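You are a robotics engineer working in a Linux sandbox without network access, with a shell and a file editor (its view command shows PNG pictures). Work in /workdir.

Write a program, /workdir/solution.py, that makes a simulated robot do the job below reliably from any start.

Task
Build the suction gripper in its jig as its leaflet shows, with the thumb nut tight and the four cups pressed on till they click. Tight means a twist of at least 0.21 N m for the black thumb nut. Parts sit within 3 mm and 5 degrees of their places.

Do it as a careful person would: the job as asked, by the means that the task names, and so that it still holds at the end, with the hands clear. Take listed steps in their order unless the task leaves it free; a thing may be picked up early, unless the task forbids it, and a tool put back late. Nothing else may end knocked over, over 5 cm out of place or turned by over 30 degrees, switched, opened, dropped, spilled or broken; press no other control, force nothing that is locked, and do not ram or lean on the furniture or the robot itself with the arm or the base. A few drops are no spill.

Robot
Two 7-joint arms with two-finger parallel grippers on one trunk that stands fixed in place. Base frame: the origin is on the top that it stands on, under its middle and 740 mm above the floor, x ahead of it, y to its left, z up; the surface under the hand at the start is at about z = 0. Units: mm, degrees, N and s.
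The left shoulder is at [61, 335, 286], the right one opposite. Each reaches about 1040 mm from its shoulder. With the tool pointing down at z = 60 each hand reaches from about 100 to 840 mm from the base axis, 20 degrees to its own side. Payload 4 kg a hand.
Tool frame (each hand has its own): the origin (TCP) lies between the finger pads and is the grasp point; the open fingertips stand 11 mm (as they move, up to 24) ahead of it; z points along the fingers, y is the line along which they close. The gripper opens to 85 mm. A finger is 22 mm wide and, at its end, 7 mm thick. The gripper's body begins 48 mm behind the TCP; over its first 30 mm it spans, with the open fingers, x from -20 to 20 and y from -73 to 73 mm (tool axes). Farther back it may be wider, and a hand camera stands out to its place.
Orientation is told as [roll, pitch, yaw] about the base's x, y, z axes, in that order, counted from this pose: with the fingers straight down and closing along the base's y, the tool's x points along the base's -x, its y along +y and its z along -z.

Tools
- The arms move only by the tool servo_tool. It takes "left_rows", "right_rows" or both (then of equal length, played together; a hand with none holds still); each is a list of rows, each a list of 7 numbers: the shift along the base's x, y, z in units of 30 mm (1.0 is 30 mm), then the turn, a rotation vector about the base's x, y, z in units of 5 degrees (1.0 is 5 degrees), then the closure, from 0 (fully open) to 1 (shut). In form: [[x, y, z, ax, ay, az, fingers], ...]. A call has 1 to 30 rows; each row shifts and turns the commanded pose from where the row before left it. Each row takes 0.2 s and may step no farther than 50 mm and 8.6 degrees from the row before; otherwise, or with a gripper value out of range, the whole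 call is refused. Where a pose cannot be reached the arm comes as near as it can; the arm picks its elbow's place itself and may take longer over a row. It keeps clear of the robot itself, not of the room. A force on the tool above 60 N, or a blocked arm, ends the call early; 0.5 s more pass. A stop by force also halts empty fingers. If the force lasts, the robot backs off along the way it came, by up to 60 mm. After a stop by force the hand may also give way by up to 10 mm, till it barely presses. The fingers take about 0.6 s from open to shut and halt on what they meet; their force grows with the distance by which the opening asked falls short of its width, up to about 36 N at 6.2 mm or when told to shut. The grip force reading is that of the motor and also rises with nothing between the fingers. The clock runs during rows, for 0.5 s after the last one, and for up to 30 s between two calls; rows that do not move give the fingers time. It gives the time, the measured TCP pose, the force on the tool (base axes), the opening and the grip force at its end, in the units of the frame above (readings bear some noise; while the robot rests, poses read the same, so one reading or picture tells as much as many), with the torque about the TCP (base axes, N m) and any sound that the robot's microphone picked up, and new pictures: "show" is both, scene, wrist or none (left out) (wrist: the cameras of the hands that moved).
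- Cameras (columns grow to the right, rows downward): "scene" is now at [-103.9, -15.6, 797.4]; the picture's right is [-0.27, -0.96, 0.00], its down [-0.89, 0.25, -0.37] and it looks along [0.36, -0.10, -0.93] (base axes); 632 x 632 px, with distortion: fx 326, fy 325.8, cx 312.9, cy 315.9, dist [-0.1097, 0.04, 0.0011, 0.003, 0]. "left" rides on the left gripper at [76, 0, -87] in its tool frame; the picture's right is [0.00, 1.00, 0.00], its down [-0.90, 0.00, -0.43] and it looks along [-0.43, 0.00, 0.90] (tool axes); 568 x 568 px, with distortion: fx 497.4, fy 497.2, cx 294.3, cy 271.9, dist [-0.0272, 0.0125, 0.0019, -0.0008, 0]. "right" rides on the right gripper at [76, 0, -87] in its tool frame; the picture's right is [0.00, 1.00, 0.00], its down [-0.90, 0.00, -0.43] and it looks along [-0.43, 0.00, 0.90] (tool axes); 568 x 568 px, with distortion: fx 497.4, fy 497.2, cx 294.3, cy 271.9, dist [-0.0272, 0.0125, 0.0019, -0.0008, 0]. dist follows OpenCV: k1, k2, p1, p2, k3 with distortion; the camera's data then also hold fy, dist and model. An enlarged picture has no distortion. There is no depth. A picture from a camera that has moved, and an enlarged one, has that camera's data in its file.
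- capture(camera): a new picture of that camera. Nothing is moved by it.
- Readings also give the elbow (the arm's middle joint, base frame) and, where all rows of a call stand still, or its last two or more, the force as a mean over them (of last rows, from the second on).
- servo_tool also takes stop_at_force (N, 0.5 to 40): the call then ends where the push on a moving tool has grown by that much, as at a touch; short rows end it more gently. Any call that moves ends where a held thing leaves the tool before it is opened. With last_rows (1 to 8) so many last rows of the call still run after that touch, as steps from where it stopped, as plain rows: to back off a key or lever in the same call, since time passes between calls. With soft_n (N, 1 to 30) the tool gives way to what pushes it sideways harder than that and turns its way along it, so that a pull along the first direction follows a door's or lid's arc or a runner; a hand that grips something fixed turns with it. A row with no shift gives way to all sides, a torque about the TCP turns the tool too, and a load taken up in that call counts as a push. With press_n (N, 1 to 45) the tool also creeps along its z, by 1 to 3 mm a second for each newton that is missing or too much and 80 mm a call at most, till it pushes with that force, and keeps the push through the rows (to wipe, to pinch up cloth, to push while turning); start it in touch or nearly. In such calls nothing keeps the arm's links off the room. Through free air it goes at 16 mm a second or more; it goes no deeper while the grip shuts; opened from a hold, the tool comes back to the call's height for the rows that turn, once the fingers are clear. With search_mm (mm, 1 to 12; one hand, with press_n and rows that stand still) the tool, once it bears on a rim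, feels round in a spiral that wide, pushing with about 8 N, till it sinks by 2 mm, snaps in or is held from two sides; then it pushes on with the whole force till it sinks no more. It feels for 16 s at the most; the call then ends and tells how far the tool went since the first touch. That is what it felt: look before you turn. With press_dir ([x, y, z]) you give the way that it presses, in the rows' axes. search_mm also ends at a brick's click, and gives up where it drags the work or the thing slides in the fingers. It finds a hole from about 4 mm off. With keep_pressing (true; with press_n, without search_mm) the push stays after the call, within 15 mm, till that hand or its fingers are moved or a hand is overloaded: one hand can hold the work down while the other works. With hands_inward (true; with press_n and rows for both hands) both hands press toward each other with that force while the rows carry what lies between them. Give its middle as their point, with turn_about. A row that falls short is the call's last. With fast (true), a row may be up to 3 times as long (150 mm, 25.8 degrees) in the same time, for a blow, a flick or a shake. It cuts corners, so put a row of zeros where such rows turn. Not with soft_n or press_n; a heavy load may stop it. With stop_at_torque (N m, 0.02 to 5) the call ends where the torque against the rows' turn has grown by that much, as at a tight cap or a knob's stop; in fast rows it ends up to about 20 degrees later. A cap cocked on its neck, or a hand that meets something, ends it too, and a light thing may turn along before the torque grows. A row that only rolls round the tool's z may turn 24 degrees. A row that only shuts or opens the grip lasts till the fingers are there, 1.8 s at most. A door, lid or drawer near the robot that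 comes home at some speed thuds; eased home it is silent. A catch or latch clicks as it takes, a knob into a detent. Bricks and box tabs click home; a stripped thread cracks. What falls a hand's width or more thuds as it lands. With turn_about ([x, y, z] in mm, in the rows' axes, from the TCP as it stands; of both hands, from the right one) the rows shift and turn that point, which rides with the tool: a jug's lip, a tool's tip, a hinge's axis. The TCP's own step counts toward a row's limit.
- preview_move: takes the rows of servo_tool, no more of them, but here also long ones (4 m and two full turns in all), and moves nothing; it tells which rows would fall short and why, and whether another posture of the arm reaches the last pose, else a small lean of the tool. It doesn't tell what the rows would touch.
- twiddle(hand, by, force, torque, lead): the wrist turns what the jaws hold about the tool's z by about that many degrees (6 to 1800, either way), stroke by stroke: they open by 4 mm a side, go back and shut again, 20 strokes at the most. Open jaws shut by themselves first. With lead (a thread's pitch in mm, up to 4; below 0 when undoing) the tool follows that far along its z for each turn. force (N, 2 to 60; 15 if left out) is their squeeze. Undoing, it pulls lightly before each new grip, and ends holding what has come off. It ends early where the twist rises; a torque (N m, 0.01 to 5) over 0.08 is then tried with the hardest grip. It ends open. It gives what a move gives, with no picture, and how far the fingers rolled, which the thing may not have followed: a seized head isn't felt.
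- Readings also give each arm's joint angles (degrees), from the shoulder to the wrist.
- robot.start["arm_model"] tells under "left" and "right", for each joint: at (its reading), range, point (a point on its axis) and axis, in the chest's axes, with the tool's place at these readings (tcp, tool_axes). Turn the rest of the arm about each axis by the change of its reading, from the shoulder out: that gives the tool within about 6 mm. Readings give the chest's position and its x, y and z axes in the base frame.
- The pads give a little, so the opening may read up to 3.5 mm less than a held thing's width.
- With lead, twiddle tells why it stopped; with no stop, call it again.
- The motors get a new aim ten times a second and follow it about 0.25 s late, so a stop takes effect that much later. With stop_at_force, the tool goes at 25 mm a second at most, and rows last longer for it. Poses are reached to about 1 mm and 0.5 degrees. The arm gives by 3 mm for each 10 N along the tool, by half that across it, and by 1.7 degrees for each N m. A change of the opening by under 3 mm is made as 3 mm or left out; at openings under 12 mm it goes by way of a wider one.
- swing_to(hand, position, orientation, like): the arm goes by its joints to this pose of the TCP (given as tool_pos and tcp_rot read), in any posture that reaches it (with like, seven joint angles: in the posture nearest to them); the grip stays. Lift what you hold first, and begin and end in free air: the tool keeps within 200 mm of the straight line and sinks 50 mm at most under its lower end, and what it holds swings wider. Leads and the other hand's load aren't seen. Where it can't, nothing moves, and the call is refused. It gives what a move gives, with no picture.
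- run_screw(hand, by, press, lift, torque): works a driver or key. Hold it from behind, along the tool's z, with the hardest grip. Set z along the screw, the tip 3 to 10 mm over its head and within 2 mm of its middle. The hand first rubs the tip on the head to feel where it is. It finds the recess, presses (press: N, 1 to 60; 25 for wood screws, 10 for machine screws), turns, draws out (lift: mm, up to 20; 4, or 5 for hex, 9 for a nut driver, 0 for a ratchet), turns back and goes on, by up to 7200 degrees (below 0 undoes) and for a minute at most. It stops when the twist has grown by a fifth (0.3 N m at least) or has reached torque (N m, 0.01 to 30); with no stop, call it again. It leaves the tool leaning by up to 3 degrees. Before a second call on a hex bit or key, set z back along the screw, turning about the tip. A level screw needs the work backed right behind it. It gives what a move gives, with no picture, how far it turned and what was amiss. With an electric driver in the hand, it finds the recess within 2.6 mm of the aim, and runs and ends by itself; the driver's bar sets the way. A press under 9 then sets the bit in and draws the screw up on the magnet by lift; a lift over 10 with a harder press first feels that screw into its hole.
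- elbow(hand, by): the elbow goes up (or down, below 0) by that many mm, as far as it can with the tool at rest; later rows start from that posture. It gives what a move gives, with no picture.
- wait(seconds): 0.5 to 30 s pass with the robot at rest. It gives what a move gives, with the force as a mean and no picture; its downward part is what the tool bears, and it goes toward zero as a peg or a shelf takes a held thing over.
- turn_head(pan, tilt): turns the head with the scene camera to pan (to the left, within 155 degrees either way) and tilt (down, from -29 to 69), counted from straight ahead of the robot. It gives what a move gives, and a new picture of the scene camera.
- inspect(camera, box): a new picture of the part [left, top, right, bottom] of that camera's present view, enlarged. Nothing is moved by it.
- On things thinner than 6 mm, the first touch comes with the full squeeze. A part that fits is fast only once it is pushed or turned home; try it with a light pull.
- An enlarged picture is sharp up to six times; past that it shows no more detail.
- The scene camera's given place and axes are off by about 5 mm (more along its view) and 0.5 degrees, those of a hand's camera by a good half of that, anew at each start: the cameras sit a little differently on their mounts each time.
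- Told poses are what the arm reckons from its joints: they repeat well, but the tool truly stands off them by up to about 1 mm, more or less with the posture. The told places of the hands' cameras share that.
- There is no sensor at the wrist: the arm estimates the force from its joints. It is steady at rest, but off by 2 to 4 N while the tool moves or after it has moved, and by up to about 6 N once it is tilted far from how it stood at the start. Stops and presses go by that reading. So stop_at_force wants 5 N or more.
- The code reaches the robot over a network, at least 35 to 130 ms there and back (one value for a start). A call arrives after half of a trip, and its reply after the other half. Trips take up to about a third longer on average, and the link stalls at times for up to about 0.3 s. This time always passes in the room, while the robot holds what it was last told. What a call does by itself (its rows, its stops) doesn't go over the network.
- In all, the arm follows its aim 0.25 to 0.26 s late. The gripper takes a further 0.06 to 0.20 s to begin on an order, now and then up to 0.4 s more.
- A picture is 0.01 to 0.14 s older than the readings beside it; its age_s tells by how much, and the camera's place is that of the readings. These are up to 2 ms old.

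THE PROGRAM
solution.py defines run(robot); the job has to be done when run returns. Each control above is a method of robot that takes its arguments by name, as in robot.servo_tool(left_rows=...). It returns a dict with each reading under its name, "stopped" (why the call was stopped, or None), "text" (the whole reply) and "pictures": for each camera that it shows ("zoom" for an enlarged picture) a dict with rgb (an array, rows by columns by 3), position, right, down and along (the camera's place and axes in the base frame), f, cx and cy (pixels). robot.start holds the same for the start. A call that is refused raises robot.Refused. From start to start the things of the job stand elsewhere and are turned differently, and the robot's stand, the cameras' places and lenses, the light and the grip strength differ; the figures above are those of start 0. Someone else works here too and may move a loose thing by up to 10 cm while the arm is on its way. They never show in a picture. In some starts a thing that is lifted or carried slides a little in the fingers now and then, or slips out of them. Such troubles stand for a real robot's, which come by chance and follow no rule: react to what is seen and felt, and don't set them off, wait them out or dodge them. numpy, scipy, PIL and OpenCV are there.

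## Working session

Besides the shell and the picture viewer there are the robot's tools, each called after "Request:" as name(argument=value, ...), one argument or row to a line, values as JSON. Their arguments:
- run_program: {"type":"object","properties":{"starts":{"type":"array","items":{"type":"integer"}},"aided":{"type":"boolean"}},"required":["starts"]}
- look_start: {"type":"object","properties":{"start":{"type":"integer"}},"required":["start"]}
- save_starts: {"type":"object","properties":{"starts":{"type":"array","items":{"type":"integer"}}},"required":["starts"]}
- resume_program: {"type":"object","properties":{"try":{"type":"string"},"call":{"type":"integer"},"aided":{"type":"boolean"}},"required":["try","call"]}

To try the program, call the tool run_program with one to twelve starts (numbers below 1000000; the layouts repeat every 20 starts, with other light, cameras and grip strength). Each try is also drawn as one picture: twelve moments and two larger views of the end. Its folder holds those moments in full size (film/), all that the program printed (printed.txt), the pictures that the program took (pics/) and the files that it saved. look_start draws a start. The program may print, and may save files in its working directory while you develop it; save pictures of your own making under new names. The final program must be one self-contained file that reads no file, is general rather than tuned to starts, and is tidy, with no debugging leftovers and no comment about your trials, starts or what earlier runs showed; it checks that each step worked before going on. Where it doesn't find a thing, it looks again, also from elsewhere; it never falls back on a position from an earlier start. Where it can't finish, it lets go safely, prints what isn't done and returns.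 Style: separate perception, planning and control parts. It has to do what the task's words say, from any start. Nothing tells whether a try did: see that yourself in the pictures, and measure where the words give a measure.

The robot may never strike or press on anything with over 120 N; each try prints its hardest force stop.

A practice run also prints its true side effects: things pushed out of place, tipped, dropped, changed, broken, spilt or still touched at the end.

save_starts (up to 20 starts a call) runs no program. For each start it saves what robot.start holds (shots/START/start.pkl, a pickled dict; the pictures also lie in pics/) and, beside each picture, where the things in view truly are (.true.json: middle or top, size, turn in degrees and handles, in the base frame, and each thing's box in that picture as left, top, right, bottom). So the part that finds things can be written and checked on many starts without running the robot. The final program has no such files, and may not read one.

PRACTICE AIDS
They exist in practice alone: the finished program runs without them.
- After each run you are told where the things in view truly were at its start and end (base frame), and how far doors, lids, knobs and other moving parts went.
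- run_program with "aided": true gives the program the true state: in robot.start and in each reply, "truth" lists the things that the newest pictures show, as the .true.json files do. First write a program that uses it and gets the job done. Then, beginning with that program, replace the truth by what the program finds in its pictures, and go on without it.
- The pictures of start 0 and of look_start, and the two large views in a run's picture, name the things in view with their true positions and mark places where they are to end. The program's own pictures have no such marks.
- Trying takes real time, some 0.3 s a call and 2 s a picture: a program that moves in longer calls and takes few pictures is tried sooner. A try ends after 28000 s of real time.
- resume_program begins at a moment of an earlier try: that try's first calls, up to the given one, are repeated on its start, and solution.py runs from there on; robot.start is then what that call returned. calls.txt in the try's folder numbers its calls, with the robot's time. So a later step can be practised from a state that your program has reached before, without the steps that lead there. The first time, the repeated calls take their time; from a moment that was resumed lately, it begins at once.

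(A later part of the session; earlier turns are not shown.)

```bash
cd /workdir; python3 -c "
import json,pickle
for i in range(20):
    s=pickle.load(open(f'shots/{i}/start.pkl','rb'))
    print('==',i,s['left_tool_pos'],s['left_tcp_rot'],s['right_tool_pos'],s['right_tcp_rot'],s['head pan, tilt'],s['chest position'])
    seen={}
    for c in ['scene','left','right']:
        t=json.load(open(f'shots/{i}/pics/000_{c}.true.json'))
        for o in t['things']:
            seen[(o['name'],tuple(o['centre']))]=o
    for k,o in sorted(seen.items()):
        print('   ',o['name'],o['centre'],o['size'],o['yaw'],o['tilt'])
"
python3 -c "
from PIL import Image
for k in range(5):
    im=Image.new('RGB',(1264,1264))
    for j in range(4):
        im.paste(Image.open(f'/workdir/shots/{4*k+j}/pics/000_scene.png'),((j%2)*632,(j//2)*632))
    im.save(f'/tmp/sc{k}.png')
"
```

```text
== 0 [536.4, 85.4, 321.1] [0.0, 0.1, 0.0] [374.3, -267.7, 339.7] [0.0, -0.1, 0.0] [-15.6, 68.0] [0.0, -0.0, 285.8]
    black thumb nut [236.0, -346.0, 7.0] [28.0, 28.0, 14.0] 35.0 0
    black top cover [405.0, -470.0, 9.0] [46.0, 46.0, 17.0] -180.0 0
    brass cup holder [256.0, 26.0, 23.0] [20.0, 20.0, 46.0] -175.0 0
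    brass cup holder [288.0, -235.0, 23.0] [20.0, 20.0, 46.0] 142.0 0
    brass cup holder [354.0, -268.0, 23.0] [20.0, 20.0, 46.0] -106.0 0
    brass cup holder [489.0, -51.0, 23.0] [20.0, 20.0, 46.0] -120.0 0
    clamp disc [248.0, 118.0, 5.0] [34.0, 34.0, 9.0] -147.0 0
    green light insert [305.0, -490.0, 16.0] [18.0, 18.0, 32.0] -180.0 0
    gripper hub [468.0, -164.0, 31.0] [56.0, 42.0, 61.0] -107.0 0
    gripper leaflet [634.0, -100.0, 133.0] [420.0, 193.0, 265.0] -90.0 0
    long blue arm [395.0, 146.0, 7.0] [158.0, 22.0, 14.0] -51.0 0
    red suction cup [184.0, -181.0, 15.0] [32.0, 32.0, 30.0] 141.0 0
    red suction cup [209.0, -77.0, 15.0] [32.0, 32.0, 30.0] -112.0 0
    red suction cup [372.0, -410.0, 15.0] [32.0, 32.0, 30.0] 11.0 0
    red suction cup [436.0, -251.0, 15.0] [32.0, 32.0, 30.0] 61.0 0
    short black arm [452.0, 29.0, 7.0] [126.0, 22.0, 14.0] 169.0 0
== 1 [453.9, 75.3, 345.3] [0.0, 0.0, 0.1] [375.4, -264.5, 329.0] [0.1, 0.0, 0.0] [-4.1, 54.0] [0.0, -0.0, 285.9]
    black thumb nut [109.0, -82.0, 7.0] [28.0, 28.0, 14.0] 80.0 0
    black top cover [405.0, -420.0, 9.0] [46.0, 46.0, 17.0] -180.0 0
    brass cup holder [201.0, -249.0, 23.0] [20.0, 20.0, 46.0] -74.0 0
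    brass cup holder [297.0, -347.0, 23.0] [20.0, 20.0, 46.0] 97.0 0
    brass cup holder [436.0, -66.0, 23.0] [20.0, 20.0, 46.0] 15.0 0
    brass cup holder [455.0, -175.0, 23.0] [20.0, 20.0, 46.0] 65.0 0
    clamp disc [478.0, 77.0, 5.0] [34.0, 34.0, 9.0] -48.0 0
    green light insert [305.0, -440.0, 16.0] [18.0, 18.0, 32.0] -180.0 0
    gripper hub [172.0, -62.0, 31.0] [56.0, 42.0, 61.0] -74.0 0
    gripper leaflet [634.0, -50.0, 133.0] [420.0, 193.0, 265.0] -90.0 0
    long blue arm [342.0, 216.0, 7.0] [158.0, 22.0, 14.0] 137.0 0
    red suction cup [279.0, -228.0, 15.0] [32.0, 32.0, 30.0] -141.0 0
    red suction cup [365.0, 117.0, 15.0] [32.0, 32.0, 30.0] -162.0 0
    red suction cup [366.0, -184.0, 15.0] [32.0, 32.0, 30.0] 59.0 0
    red suction cup [378.0, -315.0, 15.0] [32.0, 32.0, 30.0] -161.0 0
    short black arm [219.0, 91.0, 7.0] [126.0, 22.0, 14.0] 158.0 0
== 2 [442.8, 123.3, 266.6] [0.0, 0.0, 0.0] [470.8, -271.2, 255.1] [0.0, 0.0, 0.0] [-8.3, 68.8] [0.1, -0.1, 285.8]
    black thumb nut [372.0, -280.0, 7.0] [28.0, 28.0, 14.0] -171.0 0
    black top cover [405.0, -420.0, 9.0] [46.0, 46.0, 17.0] -180.0 0
    brass cup holder [192.0, -298.0, 23.0] [20.0, 20.0, 46.0] 119.0 0
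    brass cup holder [315.0, -344.0, 23.0] [20.0, 20.0, 46.0] -66.0 0
    brass cup holder [330.0, -187.0, 23.0] [20.0, 20.0, 46.0] -159.0 0
    brass cup holder [424.0, -10.0, 23.0] [20.0, 20.0, 46.0] -91.0 0
    clamp disc [253.0, 162.0, 5.0] [34.0, 34.0, 9.0] -165.0 0
    green light insert [305.0, -440.0, 16.0] [18.0, 18.0, 32.0] -180.0 0
    gripper hub [129.0, 143.0, 31.0] [56.0, 42.0, 61.0] -147.0 0
    gripper leaflet [634.0, -50.0, 133.0] [420.0, 193.0, 265.0] -90.0 0
    long blue arm [127.0, -111.0, 7.0] [158.0, 22.0, 14.0] -172.0 0
    red suction cup [102.0, -238.0, 15.0] [32.0, 32.0, 30.0] 13.0 0
    red suction cup [266.0, -220.0, 15.0] [32.0, 32.0, 30.0] 108.0 0
    red suction cup [364.0, 85.0, 15.0] [32.0, 32.0, 30.0] 9.0 0
    red suction cup [436.0, -141.0, 15.0] [32.0, 32.0, 30.0] 86.0 0
    short black arm [359.0, 181.0, 7.0] [126.0, 22.0, 14.0] 114.0 0
== 3 [432.5, 155.5, 303.2] [0.0, 0.0, -0.1] [485.7, -245.1, 281.4] [0.1, 0.0, -0.2] [-9.2, 64.1] [0.0, -0.0, 285.8]
    black thumb nut [280.0, -248.0, 7.0] [28.0, 28.0, 14.0] 104.0 0
    black top cover [405.0, -420.0, 9.0] [46.0, 46.0, 17.0] 180.0 0
    brass cup holder [140.0, -70.0, 23.0] [20.0, 20.0, 46.0] 18.0 0
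    brass cup holder [189.0, -131.0, 23.0] [20.0, 20.0, 46.0] 138.0 0
    brass cup holder [290.0, -165.0, 23.0] [20.0, 20.0, 46.0] -112.0 0
    brass cup holder [458.0, -98.0, 23.0] [20.0, 20.0, 46.0] -5.0 0
    clamp disc [207.0, 215.0, 5.0] [34.0, 34.0, 9.0] -138.0 0
    green light insert [305.0, -440.0, 16.0] [18.0, 18.0, 32.0] 180.0 0
    gripper hub [239.0, 101.0, 31.0] [56.0, 42.0, 61.0] -98.0 0
    gripper leaflet [634.0, -50.0, 133.0] [420.0, 193.0, 265.0] -90.0 0
    long blue arm [283.0, 309.0, 7.0] [158.0, 22.0, 14.0] 20.0 0
    red suction cup [118.0, -238.0, 15.0] [32.0, 32.0, 30.0] 157.0 0
    red suction cup [388.0, 69.0, 15.0] [32.0, 32.0, 30.0] 33.0 0
    red suction cup [425.0, -347.0, 15.0] [32.0, 32.0, 30.0] 68.0 0
    red suction cup [441.0, -50.0, 15.0] [32.0, 32.0, 30.0] 174.0 0
    short black arm [342.0, 162.0, 7.0] [126.0, 22.0, 14.0] -155.0 0
== 4 [513.3, 179.0, 259.5] [0.0, 0.0, 0.0] [492.0, -232.5, 266.1] [0.1, -0.1, -0.1] [-13.4, 65.8] [-0.0, -0.1, 285.7]
    black thumb nut [116.0, -253.0, 7.0] [28.0, 28.0, 14.0] 153.0 0
    black top cover [405.0, -420.0, 9.0] [46.0, 46.0, 17.0] 180.0 0
    brass cup holder [291.0, -274.0, 23.0] [20.0, 20.0, 46.0] -133.0 0
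    brass cup holder [301.0, -342.0, 23.0] [20.0, 20.0, 46.0] -113.0 0
    brass cup holder [336.0, -231.0, 23.0] [20.0, 20.0, 46.0] 74.0 0
    brass cup holder [454.0, -249.0, 23.0] [20.0, 20.0, 46.0] -92.0 0
    clamp disc [487.0, -153.0, 5.0] [34.0, 34.0, 9.0] -24.0 0
    green light insert [305.0, -440.0, 16.0] [18.0, 18.0, 32.0] 180.0 0
    gripper hub [481.0, 130.0, 31.0] [56.0, 42.0, 61.0] -57.0 0
    gripper leaflet [634.0, -50.0, 133.0] [420.0, 193.0, 265.0] -90.0 0
    long blue arm [273.0, 154.0, 7.0] [158.0, 22.0, 14.0] -78.0 0
    red suction cup [158.0, -20.0, 15.0] [32.0, 32.0, 30.0] 174.0 0
    red suction cup [201.0, 149.0, 15.0] [32.0, 32.0, 30.0] 108.0 0
    red suction cup [225.0, -231.0, 15.0] [32.0, 32.0, 30.0] 71.0 0
    red suction cup [485.0, 0.0, 15.0] [32.0, 32.0, 30.0] 78.0 0
    short black arm [389.0, 185.0, 7.0] [126.0, 22.0, 14.0] 98.0 0
== 5 [434.7, 150.5, 280.7] [0.0, 0.0, 0.0] [497.7, -218.2, 289.3] [0.0, -0.1, -0.1] [3.4, 61.5] [0.0, -0.2, 285.9]
    black thumb nut [403.0, -178.0, 7.0] [28.0, 28.0, 14.0] -78.0 0
    black top cover [405.0, -320.0, 9.0] [46.0, 46.0, 17.0] 180.0 0
    brass cup holder [291.0, -145.0, 23.0] [20.0, 20.0, 46.0] 87.0 0
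    brass cup holder [426.0, -60.0, 23.0] [20.0, 20.0, 46.0] -133.0 0
    brass cup holder [473.0, -110.0, 23.0] [20.0, 20.0, 46.0] 54.0 0
    brass cup holder [490.0, -170.0, 23.0] [20.0, 20.0, 46.0] -5.0 0
    clamp disc [131.0, 151.0, 5.0] [34.0, 34.0, 9.0] -175.0 0
    gripper hub [179.0, 22.0, 31.0] [56.0, 42.0, 61.0] -46.0 0
    gripper leaflet [634.0, 50.0, 133.0] [420.0, 193.0, 265.0] -90.0 0
    long blue arm [375.0, 327.0, 7.0] [158.0, 22.0, 14.0] 0.0 0
    orange lens [395.0, -420.0, 26.0] [46.0, 46.0, 52.0] 180.0 0
    red suction cup [120.0, -141.0, 15.0] [32.0, 32.0, 30.0] -112.0 0
    red suction cup [186.0, -104.0, 15.0] [32.0, 32.0, 30.0] 70.0 0
    red suction cup [303.0, -231.0, 15.0] [32.0, 32.0, 30.0] 146.0 0
    red suction cup [483.0, 13.0, 15.0] [32.0, 32.0, 30.0] -157.0 0
    short black arm [370.0, 217.0, 7.0] [126.0, 22.0, 14.0] 4.0 0
== 6 [537.0, 78.5, 303.2] [0.1, 0.1, -0.1] [437.2, -323.1, 257.6] [0.1, -0.1, -0.2] [2.7, 68.8] [-0.1, 0.1, 285.6]
    black thumb nut [391.0, -233.0, 7.0] [28.0, 28.0, 14.0] -23.0 0
    black top cover [405.0, -420.0, 9.0] [46.0, 46.0, 17.0] 180.0 0
    brass cup holder [149.0, -116.0, 23.0] [20.0, 20.0, 46.0] 19.0 0
    brass cup holder [300.0, -354.0, 23.0] [20.0, 20.0, 46.0] -113.0 0
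    brass cup holder [346.0, -269.0, 23.0] [20.0, 20.0, 46.0] 175.0 0
    brass cup holder [351.0, -377.0, 23.0] [20.0, 20.0, 46.0] 177.0 0
    clamp disc [472.0, 138.0, 5.0] [34.0, 34.0, 9.0] -36.0 0
    green light insert [305.0, -440.0, 16.0] [18.0, 18.0, 32.0] 180.0 0
    gripper hub [91.0, 56.0, 31.0] [56.0, 42.0, 61.0] -174.0 0
    gripper leaflet [634.0, -50.0, 133.0] [420.0, 193.0, 265.0] -90.0 0
    long blue arm [171.0, 205.0, 7.0] [158.0, 22.0, 14.0] -43.0 0
    red suction cup [125.0, -237.0, 15.0] [32.0, 32.0, 30.0] 49.0 0
    red suction cup [187.0, -57.0, 15.0] [32.0, 32.0, 30.0] -18.0 0
    red suction cup [200.0, 31.0, 15.0] [32.0, 32.0, 30.0] -122.0 0
    red suction cup [336.0, 253.0, 15.0] [32.0, 32.0, 30.0] 180.0 0
    short black arm [433.0, -114.0, 7.0] [126.0, 22.0, 14.0] -83.0 0
== 7 [418.3, 189.2, 292.2] [0.0, 0.0, 0.0] [408.2, -212.0, 344.6] [0.0, -0.1, 0.0] [-5.5, 61.6] [-0.1, 0.0, 286.0]
    black thumb nut [168.0, -35.0, 7.0] [28.0, 28.0, 14.0] -64.0 0
    black top cover [405.0, -320.0, 9.0] [46.0, 46.0, 17.0] 180.0 0
    brass cup holder [189.0, -264.0, 23.0] [20.0, 20.0, 46.0] -61.0 0
    brass cup holder [304.0, -205.0, 23.0] [20.0, 20.0, 46.0] 55.0 0
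    brass cup holder [430.0, 40.0, 23.0] [20.0, 20.0, 46.0] 179.0 0
    brass cup holder [494.0, -174.0, 23.0] [20.0, 20.0, 46.0] 173.0 0
    clamp disc [207.0, 116.0, 5.0] [34.0, 34.0, 9.0] 15.0 0
    green light insert [305.0, -340.0, 16.0] [18.0, 18.0, 32.0] 180.0 0
    gripper hub [173.0, 248.0, 31.0] [56.0, 42.0, 61.0] 71.0 0
    gripper leaflet [626.0, 164.0, 133.0] [420.0, 193.0, 265.0] -91.0 0
    long blue arm [318.0, 216.0, 7.0] [158.0, 22.0, 14.0] -19.0 0
    red suction cup [88.0, 48.0, 15.0] [32.0, 32.0, 30.0] 125.0 0
    red suction cup [408.0, -123.0, 15.0] [32.0, 32.0, 30.0] -171.0 0
    red suction cup [465.0, -236.0, 15.0] [32.0, 32.0, 30.0] 17.0 0
    red suction cup [515.0, -123.0, 15.0] [32.0, 32.0, 30.0] -151.0 0
    short black arm [453.0, 179.0, 7.0] [126.0, 22.0, 14.0] -108.0 0
== 8 [373.5, -44.2, 267.5] [0.0, 0.0, 0.0] [394.2, -487.0, 316.3] [0.2, 0.0, 0.0] [-5.8, 65.6] [0.1, -0.0, 285.8]
    black thumb nut [463.0, -293.0, 7.0] [28.0, 28.0, 14.0] 102.0 0
    black top cover [355.0, -420.0, 9.0] [46.0, 46.0, 17.0] -180.0 0
    brass cup holder [172.0, -35.0, 23.0] [20.0, 20.0, 46.0] -76.0 0
    brass cup holder [226.0, -248.0, 23.0] [20.0, 20.0, 46.0] 115.0 0
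    brass cup holder [240.0, -197.0, 23.0] [20.0, 20.0, 46.0] -53.0 0
    brass cup holder [293.0, -259.0, 23.0] [20.0, 20.0, 46.0] 153.0 0
    clamp disc [442.0, -35.0, 5.0] [34.0, 34.0, 9.0] 16.0 0
    gripper hub [388.0, -182.0, 31.0] [56.0, 42.0, 61.0] 0.0 0
    gripper leaflet [584.0, -50.0, 133.0] [420.0, 193.0, 265.0] -90.0 0
    long blue arm [323.0, 175.0, 7.0] [158.0, 22.0, 14.0] -134.0 0
    orange lens [345.0, -520.0, 26.0] [46.0, 46.0, 52.0] -180.0 0
    red suction cup [57.0, -191.0, 15.0] [32.0, 32.0, 30.0] -64.0 0
    red suction cup [157.0, -145.0, 15.0] [32.0, 32.0, 30.0] 92.0 0
    red suction cup [259.0, -342.0, 15.0] [32.0, 32.0, 30.0] -116.0 0
    red suction cup [329.0, 73.0, 15.0] [32.0, 32.0, 30.0] 117.0 0
    short black arm [182.0, 124.0, 7.0] [126.0, 22.0, 14.0] -65.0 0
== 9 [423.4, 178.0, 313.4] [0.0, 0.0, 0.0] [505.3, -200.7, 243.8] [0.1, 0.0, -0.1] [1.5, 63.5] [0.2, -0.0, 285.9]
    black thumb nut [259.0, -157.0, 7.0] [28.0, 28.0, 14.0] -80.0 0
    black top cover [355.0, -370.0, 9.0] [46.0, 46.0, 17.0] -180.0 0
    brass cup holder [124.0, 85.0, 23.0] [20.0, 20.0, 46.0] -173.0 0
    brass cup holder [130.0, 22.0, 23.0] [20.0, 20.0, 46.0] 54.0 0
    brass cup holder [164.0, 93.0, 23.0] [20.0, 20.0, 46.0] -59.0 0
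    brass cup holder [410.0, -24.0, 23.0] [20.0, 20.0, 46.0] 150.0 0
    clamp disc [207.0, 209.0, 5.0] [34.0, 34.0, 9.0] 7.0 0
    gripper hub [410.0, 86.0, 31.0] [56.0, 42.0, 61.0] 159.0 0
    gripper leaflet [562.0, 51.0, 133.0] [420.0, 193.0, 265.0] -89.0 0
    long blue arm [278.0, 210.0, 7.0] [158.0, 22.0, 14.0] -87.0 0
    orange lens [345.0, -470.0, 26.0] [46.0, 46.0, 52.0] -180.0 0
    red suction cup [136.0, -66.0, 15.0] [32.0, 32.0, 30.0] -139.0 0
    red suction cup [146.0, -126.0, 15.0] [32.0, 32.0, 30.0] -61.0 0
    red suction cup [339.0, -243.0, 15.0] [32.0, 32.0, 30.0] 85.0 0
    red suction cup [418.0, -148.0, 15.0] [32.0, 32.0, 30.0] 144.0 0
    short black arm [343.0, 239.0, 7.0] [126.0, 22.0, 14.0] 79.0 0
== 10 [413.6, 200.3, 315.9] [0.0, 0.0, -0.1] [495.8, -223.6, 250.2] [0.0, -0.1, -0.1] [-0.7, 68.8] [-0.1, 0.1, 285.8]
    black thumb nut [321.0, -151.0, 7.0] [28.0, 28.0, 14.0] 88.0 0
    black top cover [405.0, -370.0, 9.0] [46.0, 46.0, 17.0] 180.0 0
    brass cup holder [287.0, -197.0, 23.0] [20.0, 20.0, 46.0] 93.0 0
    brass cup holder [346.0, -344.0, 23.0] [20.0, 20.0, 46.0] -96.0 0
    brass cup holder [362.0, -215.0, 23.0] [20.0, 20.0, 46.0] 37.0 0
    brass cup holder [386.0, 128.0, 23.0] [20.0, 20.0, 46.0] -161.0 0
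    clamp disc [270.0, 181.0, 5.0] [34.0, 34.0, 9.0] 8.0 0
    green light insert [305.0, -390.0, 16.0] [18.0, 18.0, 32.0] 180.0 0
    gripper hub [384.0, 212.0, 31.0] [56.0, 42.0, 61.0] -152.0 0
    gripper leaflet [622.0, -16.0, 133.0] [420.0, 193.0, 265.0] -91.0 0
    long blue arm [144.0, -4.0, 7.0] [158.0, 22.0, 14.0] -31.0 0
    red suction cup [110.0, 200.0, 15.0] [32.0, 32.0, 30.0] -124.0 0
    red suction cup [228.0, -235.0, 15.0] [32.0, 32.0, 30.0] 37.0 0
    red suction cup [379.0, -148.0, 15.0] [32.0, 32.0, 30.0] -162.0 0
    red suction cup [447.0, -151.0, 15.0] [32.0, 32.0, 30.0] 134.0 0
    short black arm [468.0, -9.0, 7.0] [126.0, 22.0, 14.0] -70.0 0
== 11 [458.6, 35.1, 256.9] [0.0, 0.0, -0.1] [491.2, -456.8, 348.8] [0.0, -0.1, 0.0] [-4.9, 68.2] [0.1, 0.1, 285.7]
    black thumb nut [416.0, -245.0, 7.0] [28.0, 28.0, 14.0] -108.0 0
    black top cover [405.0, -470.0, 9.0] [46.0, 46.0, 17.0] 180.0 0
    brass cup holder [259.0, -262.0, 23.0] [20.0, 20.0, 46.0] -175.0 0
    brass cup holder [320.0, -242.0, 23.0] [20.0, 20.0, 46.0] -146.0 0
    brass cup holder [445.0, -304.0, 23.0] [20.0, 20.0, 46.0] 44.0 0
    brass cup holder [477.0, -235.0, 23.0] [20.0, 20.0, 46.0] -173.0 0
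    clamp disc [249.0, 67.0, 5.0] [34.0, 34.0, 9.0] -89.0 0
    gripper hub [367.0, 196.0, 31.0] [56.0, 42.0, 61.0] 25.0 0
    gripper leaflet [634.0, -100.0, 133.0] [420.0, 193.0, 265.0] -90.0 0
    long blue arm [142.0, 9.0, 7.0] [158.0, 22.0, 14.0] 180.0 0
    orange lens [395.0, -570.0, 26.0] [46.0, 46.0, 52.0] 180.0 0
    red suction cup [95.0, -105.0, 15.0] [32.0, 32.0, 30.0] -70.0 0
    red suction cup [232.0, -351.0, 15.0] [32.0, 32.0, 30.0] -168.0 0
    red suction cup [430.0, -152.0, 15.0] [32.0, 32.0, 30.0] 3.0 0
    red suction cup [494.0, -386.0, 15.0] [32.0, 32.0, 30.0] 105.0 0
    short black arm [393.0, 85.0, 7.0] [126.0, 22.0, 14.0] 26.0 0
== 12 [423.4, 180.2, 291.7] [0.0, 0.0, 0.0] [476.7, -261.4, 315.5] [0.0, 0.0, -0.1] [-16.5, 65.6] [0.1, 0.1, 285.8]
    black thumb nut [293.0, -270.0, 7.0] [28.0, 28.0, 14.0] -66.0 0
    black top cover [405.0, -470.0, 9.0] [46.0, 46.0, 17.0] 180.0 0
    brass cup holder [165.0, -186.0, 23.0] [20.0, 20.0, 46.0] 156.0 0
    brass cup holder [209.0, -158.0, 23.0] [20.0, 20.0, 46.0] -146.0 0
    brass cup holder [365.0, 80.0, 23.0] [20.0, 20.0, 46.0] -155.0 0
    brass cup holder [404.0, -414.0, 23.0] [20.0, 20.0, 46.0] -156.0 0
    clamp disc [458.0, -212.0, 5.0] [34.0, 34.0, 9.0] 5.0 0
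    green light insert [305.0, -490.0, 16.0] [18.0, 18.0, 32.0] 180.0 0
    gripper hub [141.0, -87.0, 31.0] [56.0, 42.0, 61.0] -144.0 0
    gripper leaflet [622.0, 2.0, 133.0] [420.0, 193.0, 265.0] -90.0 0
    long blue arm [404.0, 17.0, 7.0] [158.0, 22.0, 14.0] 3.0 0
    red suction cup [219.0, -63.0, 15.0] [32.0, 32.0, 30.0] -127.0 0
    red suction cup [339.0, -394.0, 15.0] [32.0, 32.0, 30.0] 136.0 0
    red suction cup [473.0, 150.0, 15.0] [32.0, 32.0, 30.0] -45.0 0
    red suction cup [529.0, -270.0, 15.0] [32.0, 32.0, 30.0] -69.0 0
    short black arm [107.0, 72.0, 7.0] [126.0, 22.0, 14.0] 70.0 0
== 13 [433.6, 153.0, 255.6] [0.0, 0.0, 0.0] [499.6, -216.3, 241.2] [0.1, -0.2, 0.0] [8.0, 68.8] [-0.1, 0.2, 285.8]
    black thumb nut [170.0, -37.0, 7.0] [28.0, 28.0, 14.0] -75.0 0
    black top cover [405.0, -370.0, 9.0] [46.0, 46.0, 17.0] 180.0 0
    brass cup holder [195.0, -260.0, 23.0] [20.0, 20.0, 46.0] 14.0 0
    brass cup holder [308.0, -268.0, 23.0] [20.0, 20.0, 46.0] -82.0 0
    brass cup holder [365.0, -231.0, 23.0] [20.0, 20.0, 46.0] -153.0 0
    brass cup holder [484.0, -172.0, 23.0] [20.0, 20.0, 46.0] 89.0 0
    clamp disc [266.0, 286.0, 5.0] [34.0, 34.0, 9.0] 33.0 0
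    green light insert [305.0, -390.0, 16.0] [18.0, 18.0, 32.0] 180.0 0
    gripper hub [273.0, 173.0, 31.0] [56.0, 42.0, 61.0] 62.0 0
    gripper leaflet [634.0, 0.0, 133.0] [420.0, 193.0, 265.0] -90.0 0
    long blue arm [404.0, 255.0, 7.0] [158.0, 22.0, 14.0] 120.0 0
    red suction cup [147.0, -124.0, 15.0] [32.0, 32.0, 30.0] 43.0 0
    red suction cup [166.0, 42.0, 15.0] [32.0, 32.0, 30.0] 107.0 0
    red suction cup [330.0, -150.0, 15.0] [32.0, 32.0, 30.0] -157.0 0
    red suction cup [396.0, -132.0, 15.0] [32.0, 32.0, 30.0] -150.0 0
    short black arm [393.0, 124.0, 7.0] [126.0, 22.0, 14.0] 160.0 0
== 14 [452.0, -84.1, 341.9] [0.0, 0.0, 0.0] [479.6, -594.3, 258.7] [0.0, 0.0, 0.1] [-14.8, 65.2] [-0.1, 0.0, 285.7]
    black thumb nut [436.0, -178.0, 7.0] [28.0, 28.0, 14.0] 126.0 0
    brass cup holder [57.0, -78.0, 23.0] [20.0, 20.0, 46.0] 64.0 0
    brass cup holder [152.0, -163.0, 23.0] [20.0, 20.0, 46.0] 88.0 0
    brass cup holder [401.0, -267.0, 23.0] [20.0, 20.0, 46.0] -178.0 0
    brass cup holder [408.0, -89.0, 23.0] [20.0, 20.0, 46.0] 127.0 0
    clamp disc [206.0, 189.0, 5.0] [34.0, 34.0, 9.0] -100.0 0
    gripper hub [407.0, 38.0, 31.0] [56.0, 42.0, 61.0] -4.0 0
    gripper leaflet [584.0, -100.0, 133.0] [420.0, 193.0, 265.0] -90.0 0
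    long blue arm [329.0, 173.0, 7.0] [158.0, 22.0, 14.0] 25.0 0
    orange lens [345.0, -570.0, 26.0] [46.0, 46.0, 52.0] 180.0 0
    red light insert [395.0, -660.0, 16.0] [18.0, 18.0, 32.0] 180.0 0
    red suction cup [185.0, -408.0, 15.0] [32.0, 32.0, 30.0] 129.0 0
    red suction cup [258.0, -385.0, 15.0] [32.0, 32.0, 30.0] 94.0 0
    red suction cup [450.0, -348.0, 15.0] [32.0, 32.0, 30.0] -122.0 0
    short black arm [246.0, -277.0, 7.0] [126.0, 22.0, 14.0] -71.0 0
    stack light leaflet [583.0, -720.0, 133.0] [420.0, 193.0, 265.0] -90.0 0
== 15 [446.7, 108.9, 275.4] [0.0, 0.0, -0.1] [443.9, -313.3, 313.2] [-0.2, 0.0, -0.1] [-11.7, 62.8] [-0.0, -0.1, 285.8]
    black thumb nut [97.0, -238.0, 7.0] [28.0, 28.0, 14.0] -32.0 0
    black top cover [405.0, -420.0, 9.0] [46.0, 46.0, 17.0] 180.0 0
    brass cup holder [160.0, -98.0, 23.0] [20.0, 20.0, 46.0] 29.0 0
    brass cup holder [199.0, 37.0, 23.0] [20.0, 20.0, 46.0] 45.0 0
    brass cup holder [354.0, -183.0, 23.0] [20.0, 20.0, 46.0] 41.0 0
    brass cup holder [446.0, -123.0, 23.0] [20.0, 20.0, 46.0] -1.0 0
    clamp disc [195.0, 260.0, 5.0] [34.0, 34.0, 9.0] 133.0 0
    green light insert [305.0, -440.0, 16.0] [18.0, 18.0, 32.0] 180.0 0
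    gripper hub [216.0, 169.0, 31.0] [56.0, 42.0, 61.0] -21.0 0
    gripper leaflet [599.0, -115.0, 133.0] [420.0, 193.0, 265.0] -84.0 0
    long blue arm [439.0, 228.0, 7.0] [158.0, 22.0, 14.0] -4.0 0
    red suction cup [237.0, -164.0, 15.0] [32.0, 32.0, 30.0] 75.0 0
    red suction cup [241.0, -402.0, 15.0] [32.0, 32.0, 30.0] -118.0 0
    red suction cup [331.0, 150.0, 15.0] [32.0, 32.0, 30.0] 54.0 0
    red suction cup [446.0, -191.0, 15.0] [32.0, 32.0, 30.0] -99.0 0
    short black arm [360.0, 58.0, 7.0] [126.0, 22.0, 14.0] 3.0 0
== 16 [436.7, 144.0, 346.9] [-0.1, 0.0, 0.0] [490.8, -375.3, 252.9] [0.0, 0.0, 0.0] [-0.5, 59.7] [-0.0, 0.1, 285.7]
    black thumb nut [315.0, -289.0, 7.0] [28.0, 28.0, 14.0] -96.0 0
    black top cover [405.0, -420.0, 9.0] [46.0, 46.0, 17.0] 180.0 0
    brass cup holder [255.0, -185.0, 23.0] [20.0, 20.0, 46.0] -23.0 0
    brass cup holder [314.0, -222.0, 23.0] [20.0, 20.0, 46.0] 17.0 0
    brass cup holder [421.0, 6.0, 23.0] [20.0, 20.0, 46.0] -169.0 0
    brass cup holder [462.0, -172.0, 23.0] [20.0, 20.0, 46.0] 62.0 0
    clamp disc [310.0, 146.0, 5.0] [34.0, 34.0, 9.0] 156.0 0
    green light insert [305.0, -440.0, 16.0] [18.0, 18.0, 32.0] 180.0 0
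    gripper hub [390.0, 116.0, 31.0] [56.0, 42.0, 61.0] -19.0 0
    long blue arm [125.0, -7.0, 7.0] [158.0, 22.0, 14.0] -41.0 0
    orange lens [395.0, -520.0, 26.0] [46.0, 46.0, 52.0] 180.0 0
    red suction cup [146.0, -288.0, 15.0] [32.0, 32.0, 30.0] -38.0 0
    red suction cup [359.0, -358.0, 15.0] [32.0, 32.0, 30.0] 41.0 0
    red suction cup [405.0, -212.0, 15.0] [32.0, 32.0, 30.0] 9.0 0
    red suction cup [438.0, -75.0, 15.0] [32.0, 32.0, 30.0] -84.0 0
    short black arm [117.0, 178.0, 7.0] [126.0, 22.0, 14.0] 133.0 0
== 17 [427.0, 171.2, 332.6] [0.1, 0.1, -0.1] [490.3, -235.7, 282.4] [0.0, -0.1, -0.1] [5.9, 62.8] [0.0, 0.0, 285.7]
    black thumb nut [190.0, -66.0, 7.0] [28.0, 28.0, 14.0] 75.0 0
    black top cover [405.0, -420.0, 9.0] [46.0, 46.0, 17.0] 180.0 0
    brass cup holder [125.0, -262.0, 23.0] [20.0, 20.0, 46.0] 14.0 0
    brass cup holder [243.0, -203.0, 23.0] [20.0, 20.0, 46.0] -6.0 0
    brass cup holder [335.0, -255.0, 23.0] [20.0, 20.0, 46.0] 149.0 0
    brass cup holder [415.0, -147.0, 23.0] [20.0, 20.0, 46.0] -44.0 0
    clamp disc [161.0, 140.0, 5.0] [34.0, 34.0, 9.0] -3.0 0
    green light insert [305.0, -440.0, 16.0] [18.0, 18.0, 32.0] 180.0 0
    gripper hub [318.0, 217.0, 31.0] [56.0, 42.0, 61.0] 73.0 0
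    gripper leaflet [627.0, -72.0, 133.0] [420.0, 193.0, 265.0] -89.0 0
    long blue arm [66.0, 144.0, 7.0] [158.0, 22.0, 14.0] 62.0 0
    red suction cup [164.0, -125.0, 15.0] [32.0, 32.0, 30.0] 162.0 0
    red suction cup [192.0, -296.0, 15.0] [32.0, 32.0, 30.0] 3.0 0
    red suction cup [451.0, -89.0, 15.0] [32.0, 32.0, 30.0] -136.0 0
    red suction cup [458.0, 177.0, 15.0] [32.0, 32.0, 30.0] 20.0 0
    short black arm [180.0, 40.0, 7.0] [126.0, 22.0, 14.0] 109.0 0
== 18 [425.6, 173.1, 298.7] [0.0, 0.1, -0.1] [425.8, -174.8, 325.9] [0.1, -0.2, 0.2] [2.0, 64.3] [-0.2, -0.0, 285.9]
    black thumb nut [419.0, -82.0, 7.0] [28.0, 28.0, 14.0] 130.0 0
    black top cover [405.0, -320.0, 9.0] [46.0, 46.0, 17.0] 180.0 0
    brass cup holder [199.0, 105.0, 23.0] [20.0, 20.0, 46.0] 175.0 0
    brass cup holder [234.0, -190.0, 23.0] [20.0, 20.0, 46.0] -30.0 0
    brass cup holder [394.0, -204.0, 23.0] [20.0, 20.0, 46.0] -152.0 0
    brass cup holder [448.0, -22.0, 23.0] [20.0, 20.0, 46.0] 127.0 0
    clamp disc [213.0, 182.0, 5.0] [34.0, 34.0, 9.0] 99.0 0
    green light insert [305.0, -340.0, 16.0] [18.0, 18.0, 32.0] 180.0 0
    gripper hub [176.0, 337.0, 31.0] [56.0, 42.0, 61.0] 156.0 0
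    gripper leaflet [619.0, 55.0, 133.0] [420.0, 193.0, 265.0] -89.0 0
    long blue arm [158.0, 11.0, 7.0] [158.0, 22.0, 14.0] 144.0 0
    red suction cup [194.0, -98.0, 15.0] [32.0, 32.0, 30.0] -142.0 0
    red suction cup [206.0, -244.0, 15.0] [32.0, 32.0, 30.0] -30.0 0
    red suction cup [337.0, 204.0, 15.0] [32.0, 32.0, 30.0] -53.0 0
    red suction cup [451.0, -193.0, 15.0] [32.0, 32.0, 30.0] -18.0 0
    short black arm [477.0, 291.0, 7.0] [126.0, 22.0, 14.0] -88.0 0
== 19 [525.2, 441.9, 325.2] [0.0, 0.0, -0.1] [374.3, -37.4, 283.1] [0.0, 0.0, 0.0] [25.1, 66.6] [-0.1, 0.1, 285.8]
    black thumb nut [462.0, 108.0, 7.0] [28.0, 28.0, 14.0] -146.0 0
    black top cover [405.0, -220.0, 9.0] [46.0, 46.0, 17.0] 180.0 0
    brass cup holder [185.0, 81.0, 23.0] [20.0, 20.0, 46.0] 59.0 0
    brass cup holder [199.0, -28.0, 23.0] [20.0, 20.0, 46.0] 170.0 0
    brass cup holder [201.0, -156.0, 23.0] [20.0, 20.0, 46.0] 143.0 0
    brass cup holder [291.0, 10.0, 23.0] [20.0, 20.0, 46.0] -25.0 0
    green light insert [305.0, -240.0, 16.0] [18.0, 18.0, 32.0] 180.0 0
    gripper hub [305.0, 309.0, 31.0] [56.0, 42.0, 61.0] 130.0 0
    gripper leaflet [634.0, 150.0, 133.0] [420.0, 193.0, 265.0] -90.0 0
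    long blue arm [340.0, 413.0, 7.0] [158.0, 22.0, 14.0] -3.0 0
    orange lens [395.0, -320.0, 26.0] [46.0, 46.0, 52.0] 180.0 0
    red suction cup [242.0, -85.0, 15.0] [32.0, 32.0, 30.0] 132.0 0
    red suction cup [390.0, 1.0, 15.0] [32.0, 32.0, 30.0] -161.0 0
    red suction cup [422.0, -134.0, 15.0] [32.0, 32.0, 30.0] 109.0 0
    red suction cup [473.0, 202.0, 15.0] [32.0, 32.0, 30.0] 168.0 0
    short black arm [457.0, 370.0, 7.0] [126.0, 22.0, 14.0] 99.0 0
```

View /tmp/sc0.png

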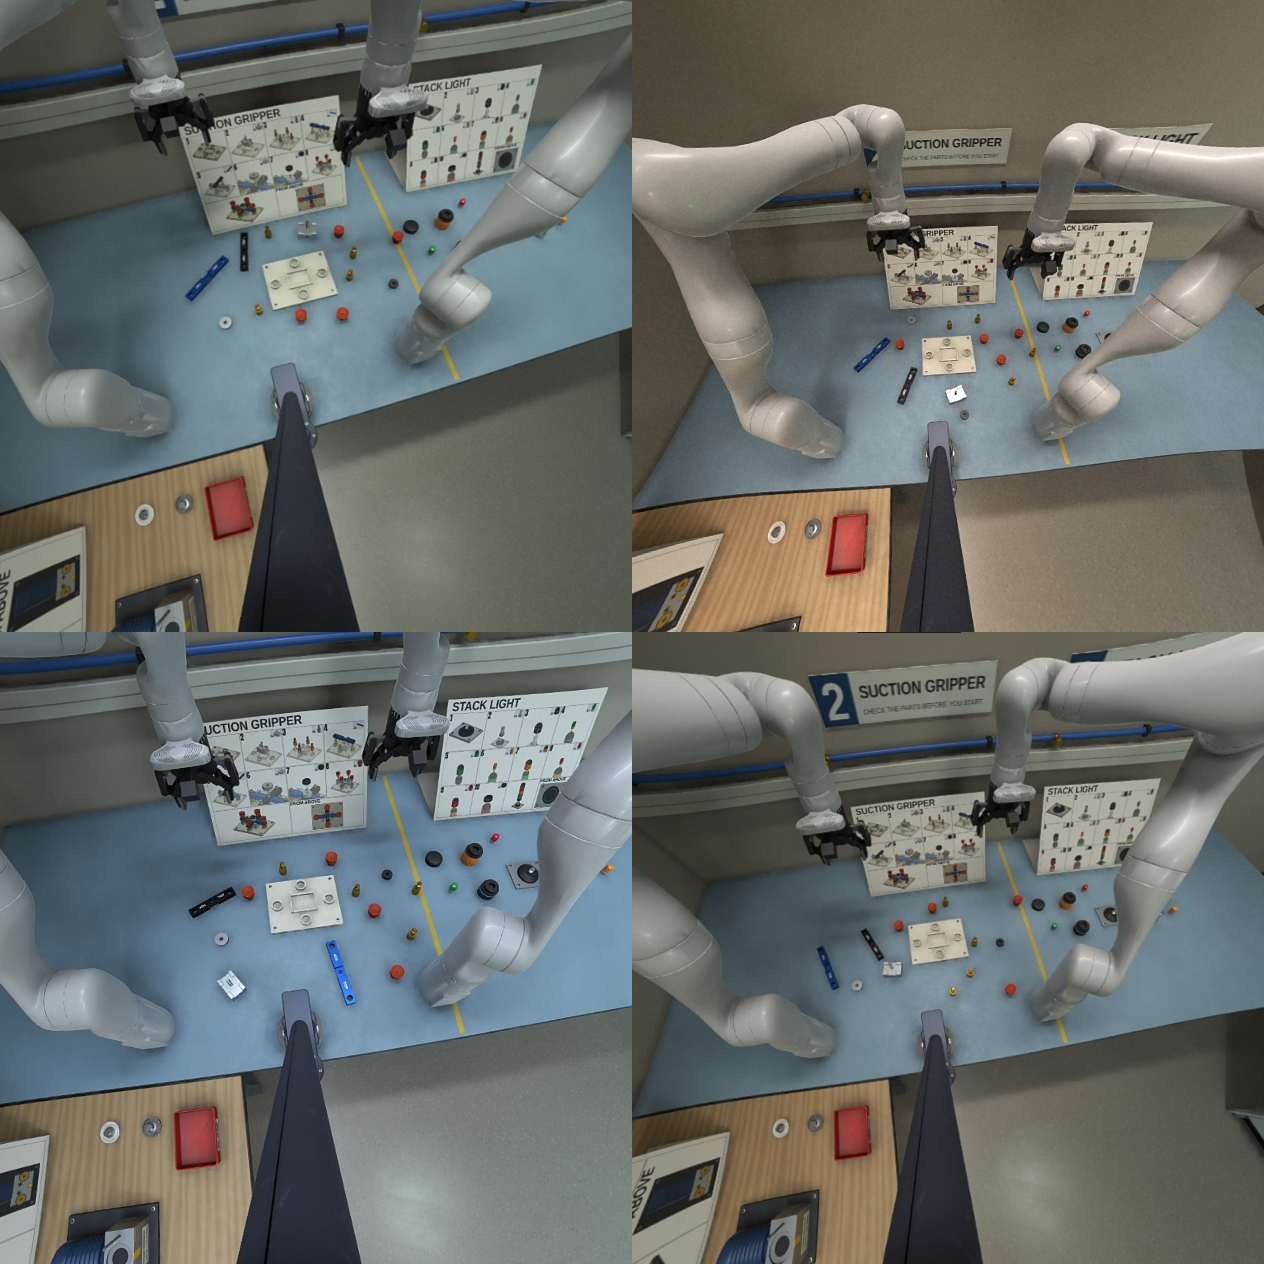

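```bash
mkdir -p /workdir/dev; cd /workdir; cat > dev/base.py <<'EOF'
import numpy as np, cv2, math, pickle, time
from scipy.spatial.transform import Rotation as Rot
R0=np.diag([-1.,1.,-1.])
def rot_of(rpy): return Rot.from_euler('xyz',rpy,degrees=True).as_matrix()@R0
def rpy_of(R): return Rot.from_matrix(R@R0.T).as_euler('xyz',degrees=True)
class H:
    def __init__(s,robot):
        s.r=robot; s.last=robot.start; s.grip={'left':0.,'right':0.}
    def pose(s,h): return np.array(s.last[h+'_tool_pos'],float), rot_of(s.last[h+'_tcp_rot'])
    def upd(s,r): s.last={**s.last,**r}; return r
    def move(s,h,p,R=None,step=45,grip=None,**kw):
        p0,Ra=s.pose(h)
        if R is None: R=Ra
        if grip is not None: s.grip[h]=grip
        d=np.array(p,float)-p0; rv=Rot.from_matrix(R@Ra.T).as_rotvec(degrees=True)
        n=max(1,int(math.ceil(np.linalg.norm(d)/step)),int(math.ceil(np.linalg.norm(rv)/8)))
        rows=[list(d/n/30)+list(rv/n/5)+[s.grip[h]]]*n
        for i in range(0,n,30):
            r=s.upd(s.r.servo_tool(**{h+'_rows':rows[i:i+30]},**kw))
        return r
    def proj(s,pic,P):
        d=np.array(P,float)-pic['position']
        x=d@pic['right']/(d@pic['along']); y=d@pic['down']/(d@pic['along'])
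        k=pic.get('dist',[0]*5); r2=x*x+y*y
        g=1+k[0]*r2+k[1]*r2*r2
        xd=x*g+2*k[2]*x*y+k[3]*(r2+2*x*x); yd=y*g+k[2]*(r2+2*y*y)+2*k[3]*x*y
        return np.array([pic['f']*xd+pic['cx'],pic.get('fy',pic['f'])*yd+pic['cy']])
EOF
cat dev/base.py > solution.py; cat >> solution.py <<'EOF'
def run(robot):
    h=H(robot)
    print(robot.start.get('truth'))
    r=h.move('left',[430,250,330]); print(r['text'])
    r=h.move('right',[330,-100,300],rot_of([0,-40,0])); print(r['text'])
    r=robot.capture(camera='right'); print(r['text']); pic=r['pictures']['right']
    r=robot.inspect(camera='scene',box=[170,85,350,240]); print(r['text'], {k:v for k,v in r['pictures']['zoom'].items() if k!='rgb'}, r['pictures']['zoom']['rgb'].shape)
    r=h.move('right',[400,-100,230],rot_of([0,-35,0])); print(r['text'])
    r=robot.capture(camera='right')
    for b in ([0,0,284,284],[284,0,568,284],[0,200,284,484],[284,200,568,484]):
        robot.inspect(camera='right',box=b)
EOF
```

```text
(no output)
```

Request:
run_program(
  starts=[0],
  aided=true,
)

```text
start 0: the program ran to its end; ended at 5 s after 10 calls; force stops 0; side effects: none; picture: runs/002_start0/film.png
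truly, at the start (base frame, mm): gripper hub middle [468.0, -164.0, 31.0], turned -107.0 degrees; brass cup holder middle [256.0, 26.0, 23.0], turned -175.0 degrees; brass cup holder middle [354.0, -268.0, 23.0], turned -106.0 degrees; brass cup holder middle [489.0, -51.0, 23.0], turned -120.0 degrees; brass cup holder middle [288.0, -235.0, 23.0], turned 142.0 degrees; long blue arm middle [395.0, 146.0, 7.0], turned -51.0 degrees; short black arm middle [452.0, 29.0, 7.0], turned 169.0 degrees; clamp disc middle [248.0, 118.0, 5.0], turned -147.0 degrees; black thumb nut middle [236.0, -346.0, 7.0], turned 35.0 degrees; red suction cup middle [209.0, -77.0, 15.0], turned -112.0 degrees; red suction cup middle [436.0, -251.0, 15.0], turned 61.0 degrees; red suction cup middle [372.0, -410.0, 15.0], turned 11.0 degrees; red suction cup middle [184.0, -181.0, 15.0], turned 141.0 degrees; gripper leaflet middle [634.0, -100.0, 133.0], turned -90.0 degrees; black top cover middle [405.0, -470.0, 9.0], turned -180.0 degrees; green light insert middle [305.0, -490.0, 16.0], turned -180.0 degrees
truly, at the end (base frame, mm): gripper hub middle [468.0, -164.0, 31.0], turned -107.0 degrees; brass cup holder middle [256.0, 26.0, 23.0], turned -175.0 degrees; brass cup holder middle [354.0, -268.0, 23.0], turned -106.0 degrees; brass cup holder middle [489.0, -51.0, 23.0], turned -120.0 degrees; brass cup holder middle [288.0, -235.0, 23.0], turned 142.0 degrees; long blue arm middle [395.0, 146.0, 7.0], turned -51.0 degrees; short black arm middle [452.0, 29.0, 7.0], turned 169.0 degrees; clamp disc middle [248.0, 118.0, 5.0], turned -147.0 degrees; black thumb nut middle [236.0, -346.0, 7.0], turned 35.0 degrees; red suction cup middle [209.0, -77.0, 15.0], turned -112.0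 degrees; red suction cup middle [436.0, -251.0, 15.0], turned 61.0 degrees; red suction cup middle [372.0, -410.0, 15.0], turned 11.0 degrees; red suction cup middle [184.0, -181.0, 15.0], turned 141.0 degrees; gripper leaflet middle [634.0, -100.0, 133.0], turned -90.0 degrees; black top cover middle [405.0, -470.0, 9.0], turned -180.0 degrees
-0.05, 0.02, -0.45]
left_grip_width: 85.1
left_grip_force: 0.1
left_joint angles: [-13.9, 11.8, -31.9, 90.8, 6.3, 79.1, 161.3]
left_elbow: [138.9, 356.0, 697.9]
right_tool_pos: [374.3, -267.6, 339.7]
right_tcp_rot: [0.0, 0.0, 0.0]
right_contact_force: [0.2, 0.2, -1.3]
right_torque: [-0.09, 0.05, -0.01]
right_grip_width: 85.1
right_grip_force: 0.1
right_joint angles: [119.7, -31.3, 73.1, 100.6, 29.8, 89.5, 130.5]
right_elbow: [173.9, -511.0, 648.0]
left joints allow a turn about the tool's z of: [70.0, -340.0]
chest position: [0.0, -0.0, 285.8]
chest axes: [[1.0, 0.0001, 0.0], [-0.0001, 1.0, 0.0], [0.0, 0.0, 1.0]]
head pan, tilt: [-15.6, 68.0]
time_s: 3.4
left_tool_pos: [430.0, 249.9, 330.0]
left_tcp_rot: [0.0, 0.1, 0.0]
left_contact_force: [-0.7, -0.2, 0.6]
left_torque: [0.0, 0.02, -0.44]
left_grip_width: 85.1
left_grip_force: 0.1
left_joint angles: [-13.7, 12.0, -31.9, 90.7, 6.4, 79.2, 161.1]
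left_elbow: [141.1, 356.0, 697.9]
right_tool_pos: [329.8, -99.5, 300.0]
right_tcp_rot: [-0.3, -40.3, 0.1]
right_contact_force: [-1.8, 0.9, -1.3]
right_torque: [-0.25, -0.16, -0.18]
right_grip_width: 85.1
right_grip_force: 0.1
right_joint angles: [97.2, -4.1, 22.9, 126.4, 50.3, 56.9, 77.2]
right_elbow: [69.0, -355.8, 706.1]
right joints allow a turn about the tool's z of: [250.0, -100.0]
chest position: [0.0, -0.0, 285.8]
chest axes: [[1.0, 0.0, 0.0], [0.0, 1.0, 0.0], [0.0, 0.0, 1.0]]
head pan, tilt: [-15.6, 68.0]
taken
3.28 times; it has an f, cx and cy of its own {'position': array([-103.9,  -15.6,  797.4]), 'right': array([-0.2686, -0.9632,  0.    ]), 'down': array([-0.8931,  0.2491, -0.3746]), 'along': array([ 0.3608, -0.1006, -0.9272]), 'f': 1070.4, 'cx': 505.6, 'cy': 848.5, 'age_s': 0.039} (632, 632, 3)
time_s: 4.8
left_tool_pos: [430.0, 249.9, 330.1]
left_tcp_rot: [0.0, 0.0, 0.0]
left_contact_force: [-0.6, 0.2, 0.6]
left_torque: [-0.04, 0.0, -0.45]
left_grip_width: 85.1
left_grip_force: 0.0
left_joint angles: [-13.7, 12.0, -31.9, 90.7, 6.4, 79.2, 161.1]
left_elbow: [140.2, 356.1, 697.9]
right_tool_pos: [400.2, -101.2, 229.8]
right_tcp_rot: [0.3, -35.0, 0.1]
right_contact_force: [-1.4, 0.3, -2.5]
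right_torque: [-0.21, -0.28, -0.17]
right_grip_width: 85.1
right_grip_force: 0.1
right_joint angles: [83.8, 7.7, 33.3, 127.7, 47.1, 31.3, 90.7]
right_elbow: [73.1, -272.0, 702.1]
right joints allow a turn about the tool's z of: [360.0, -90.0]
chest position: [0.0, -0.0, 285.8]
chest axes: [[1.0, 0.0, 0.0], [0.0, 1.0, 0.0], [0.0, 0.0, 1.0]]
head pan, tilt: [-15.6, 68.0]
```

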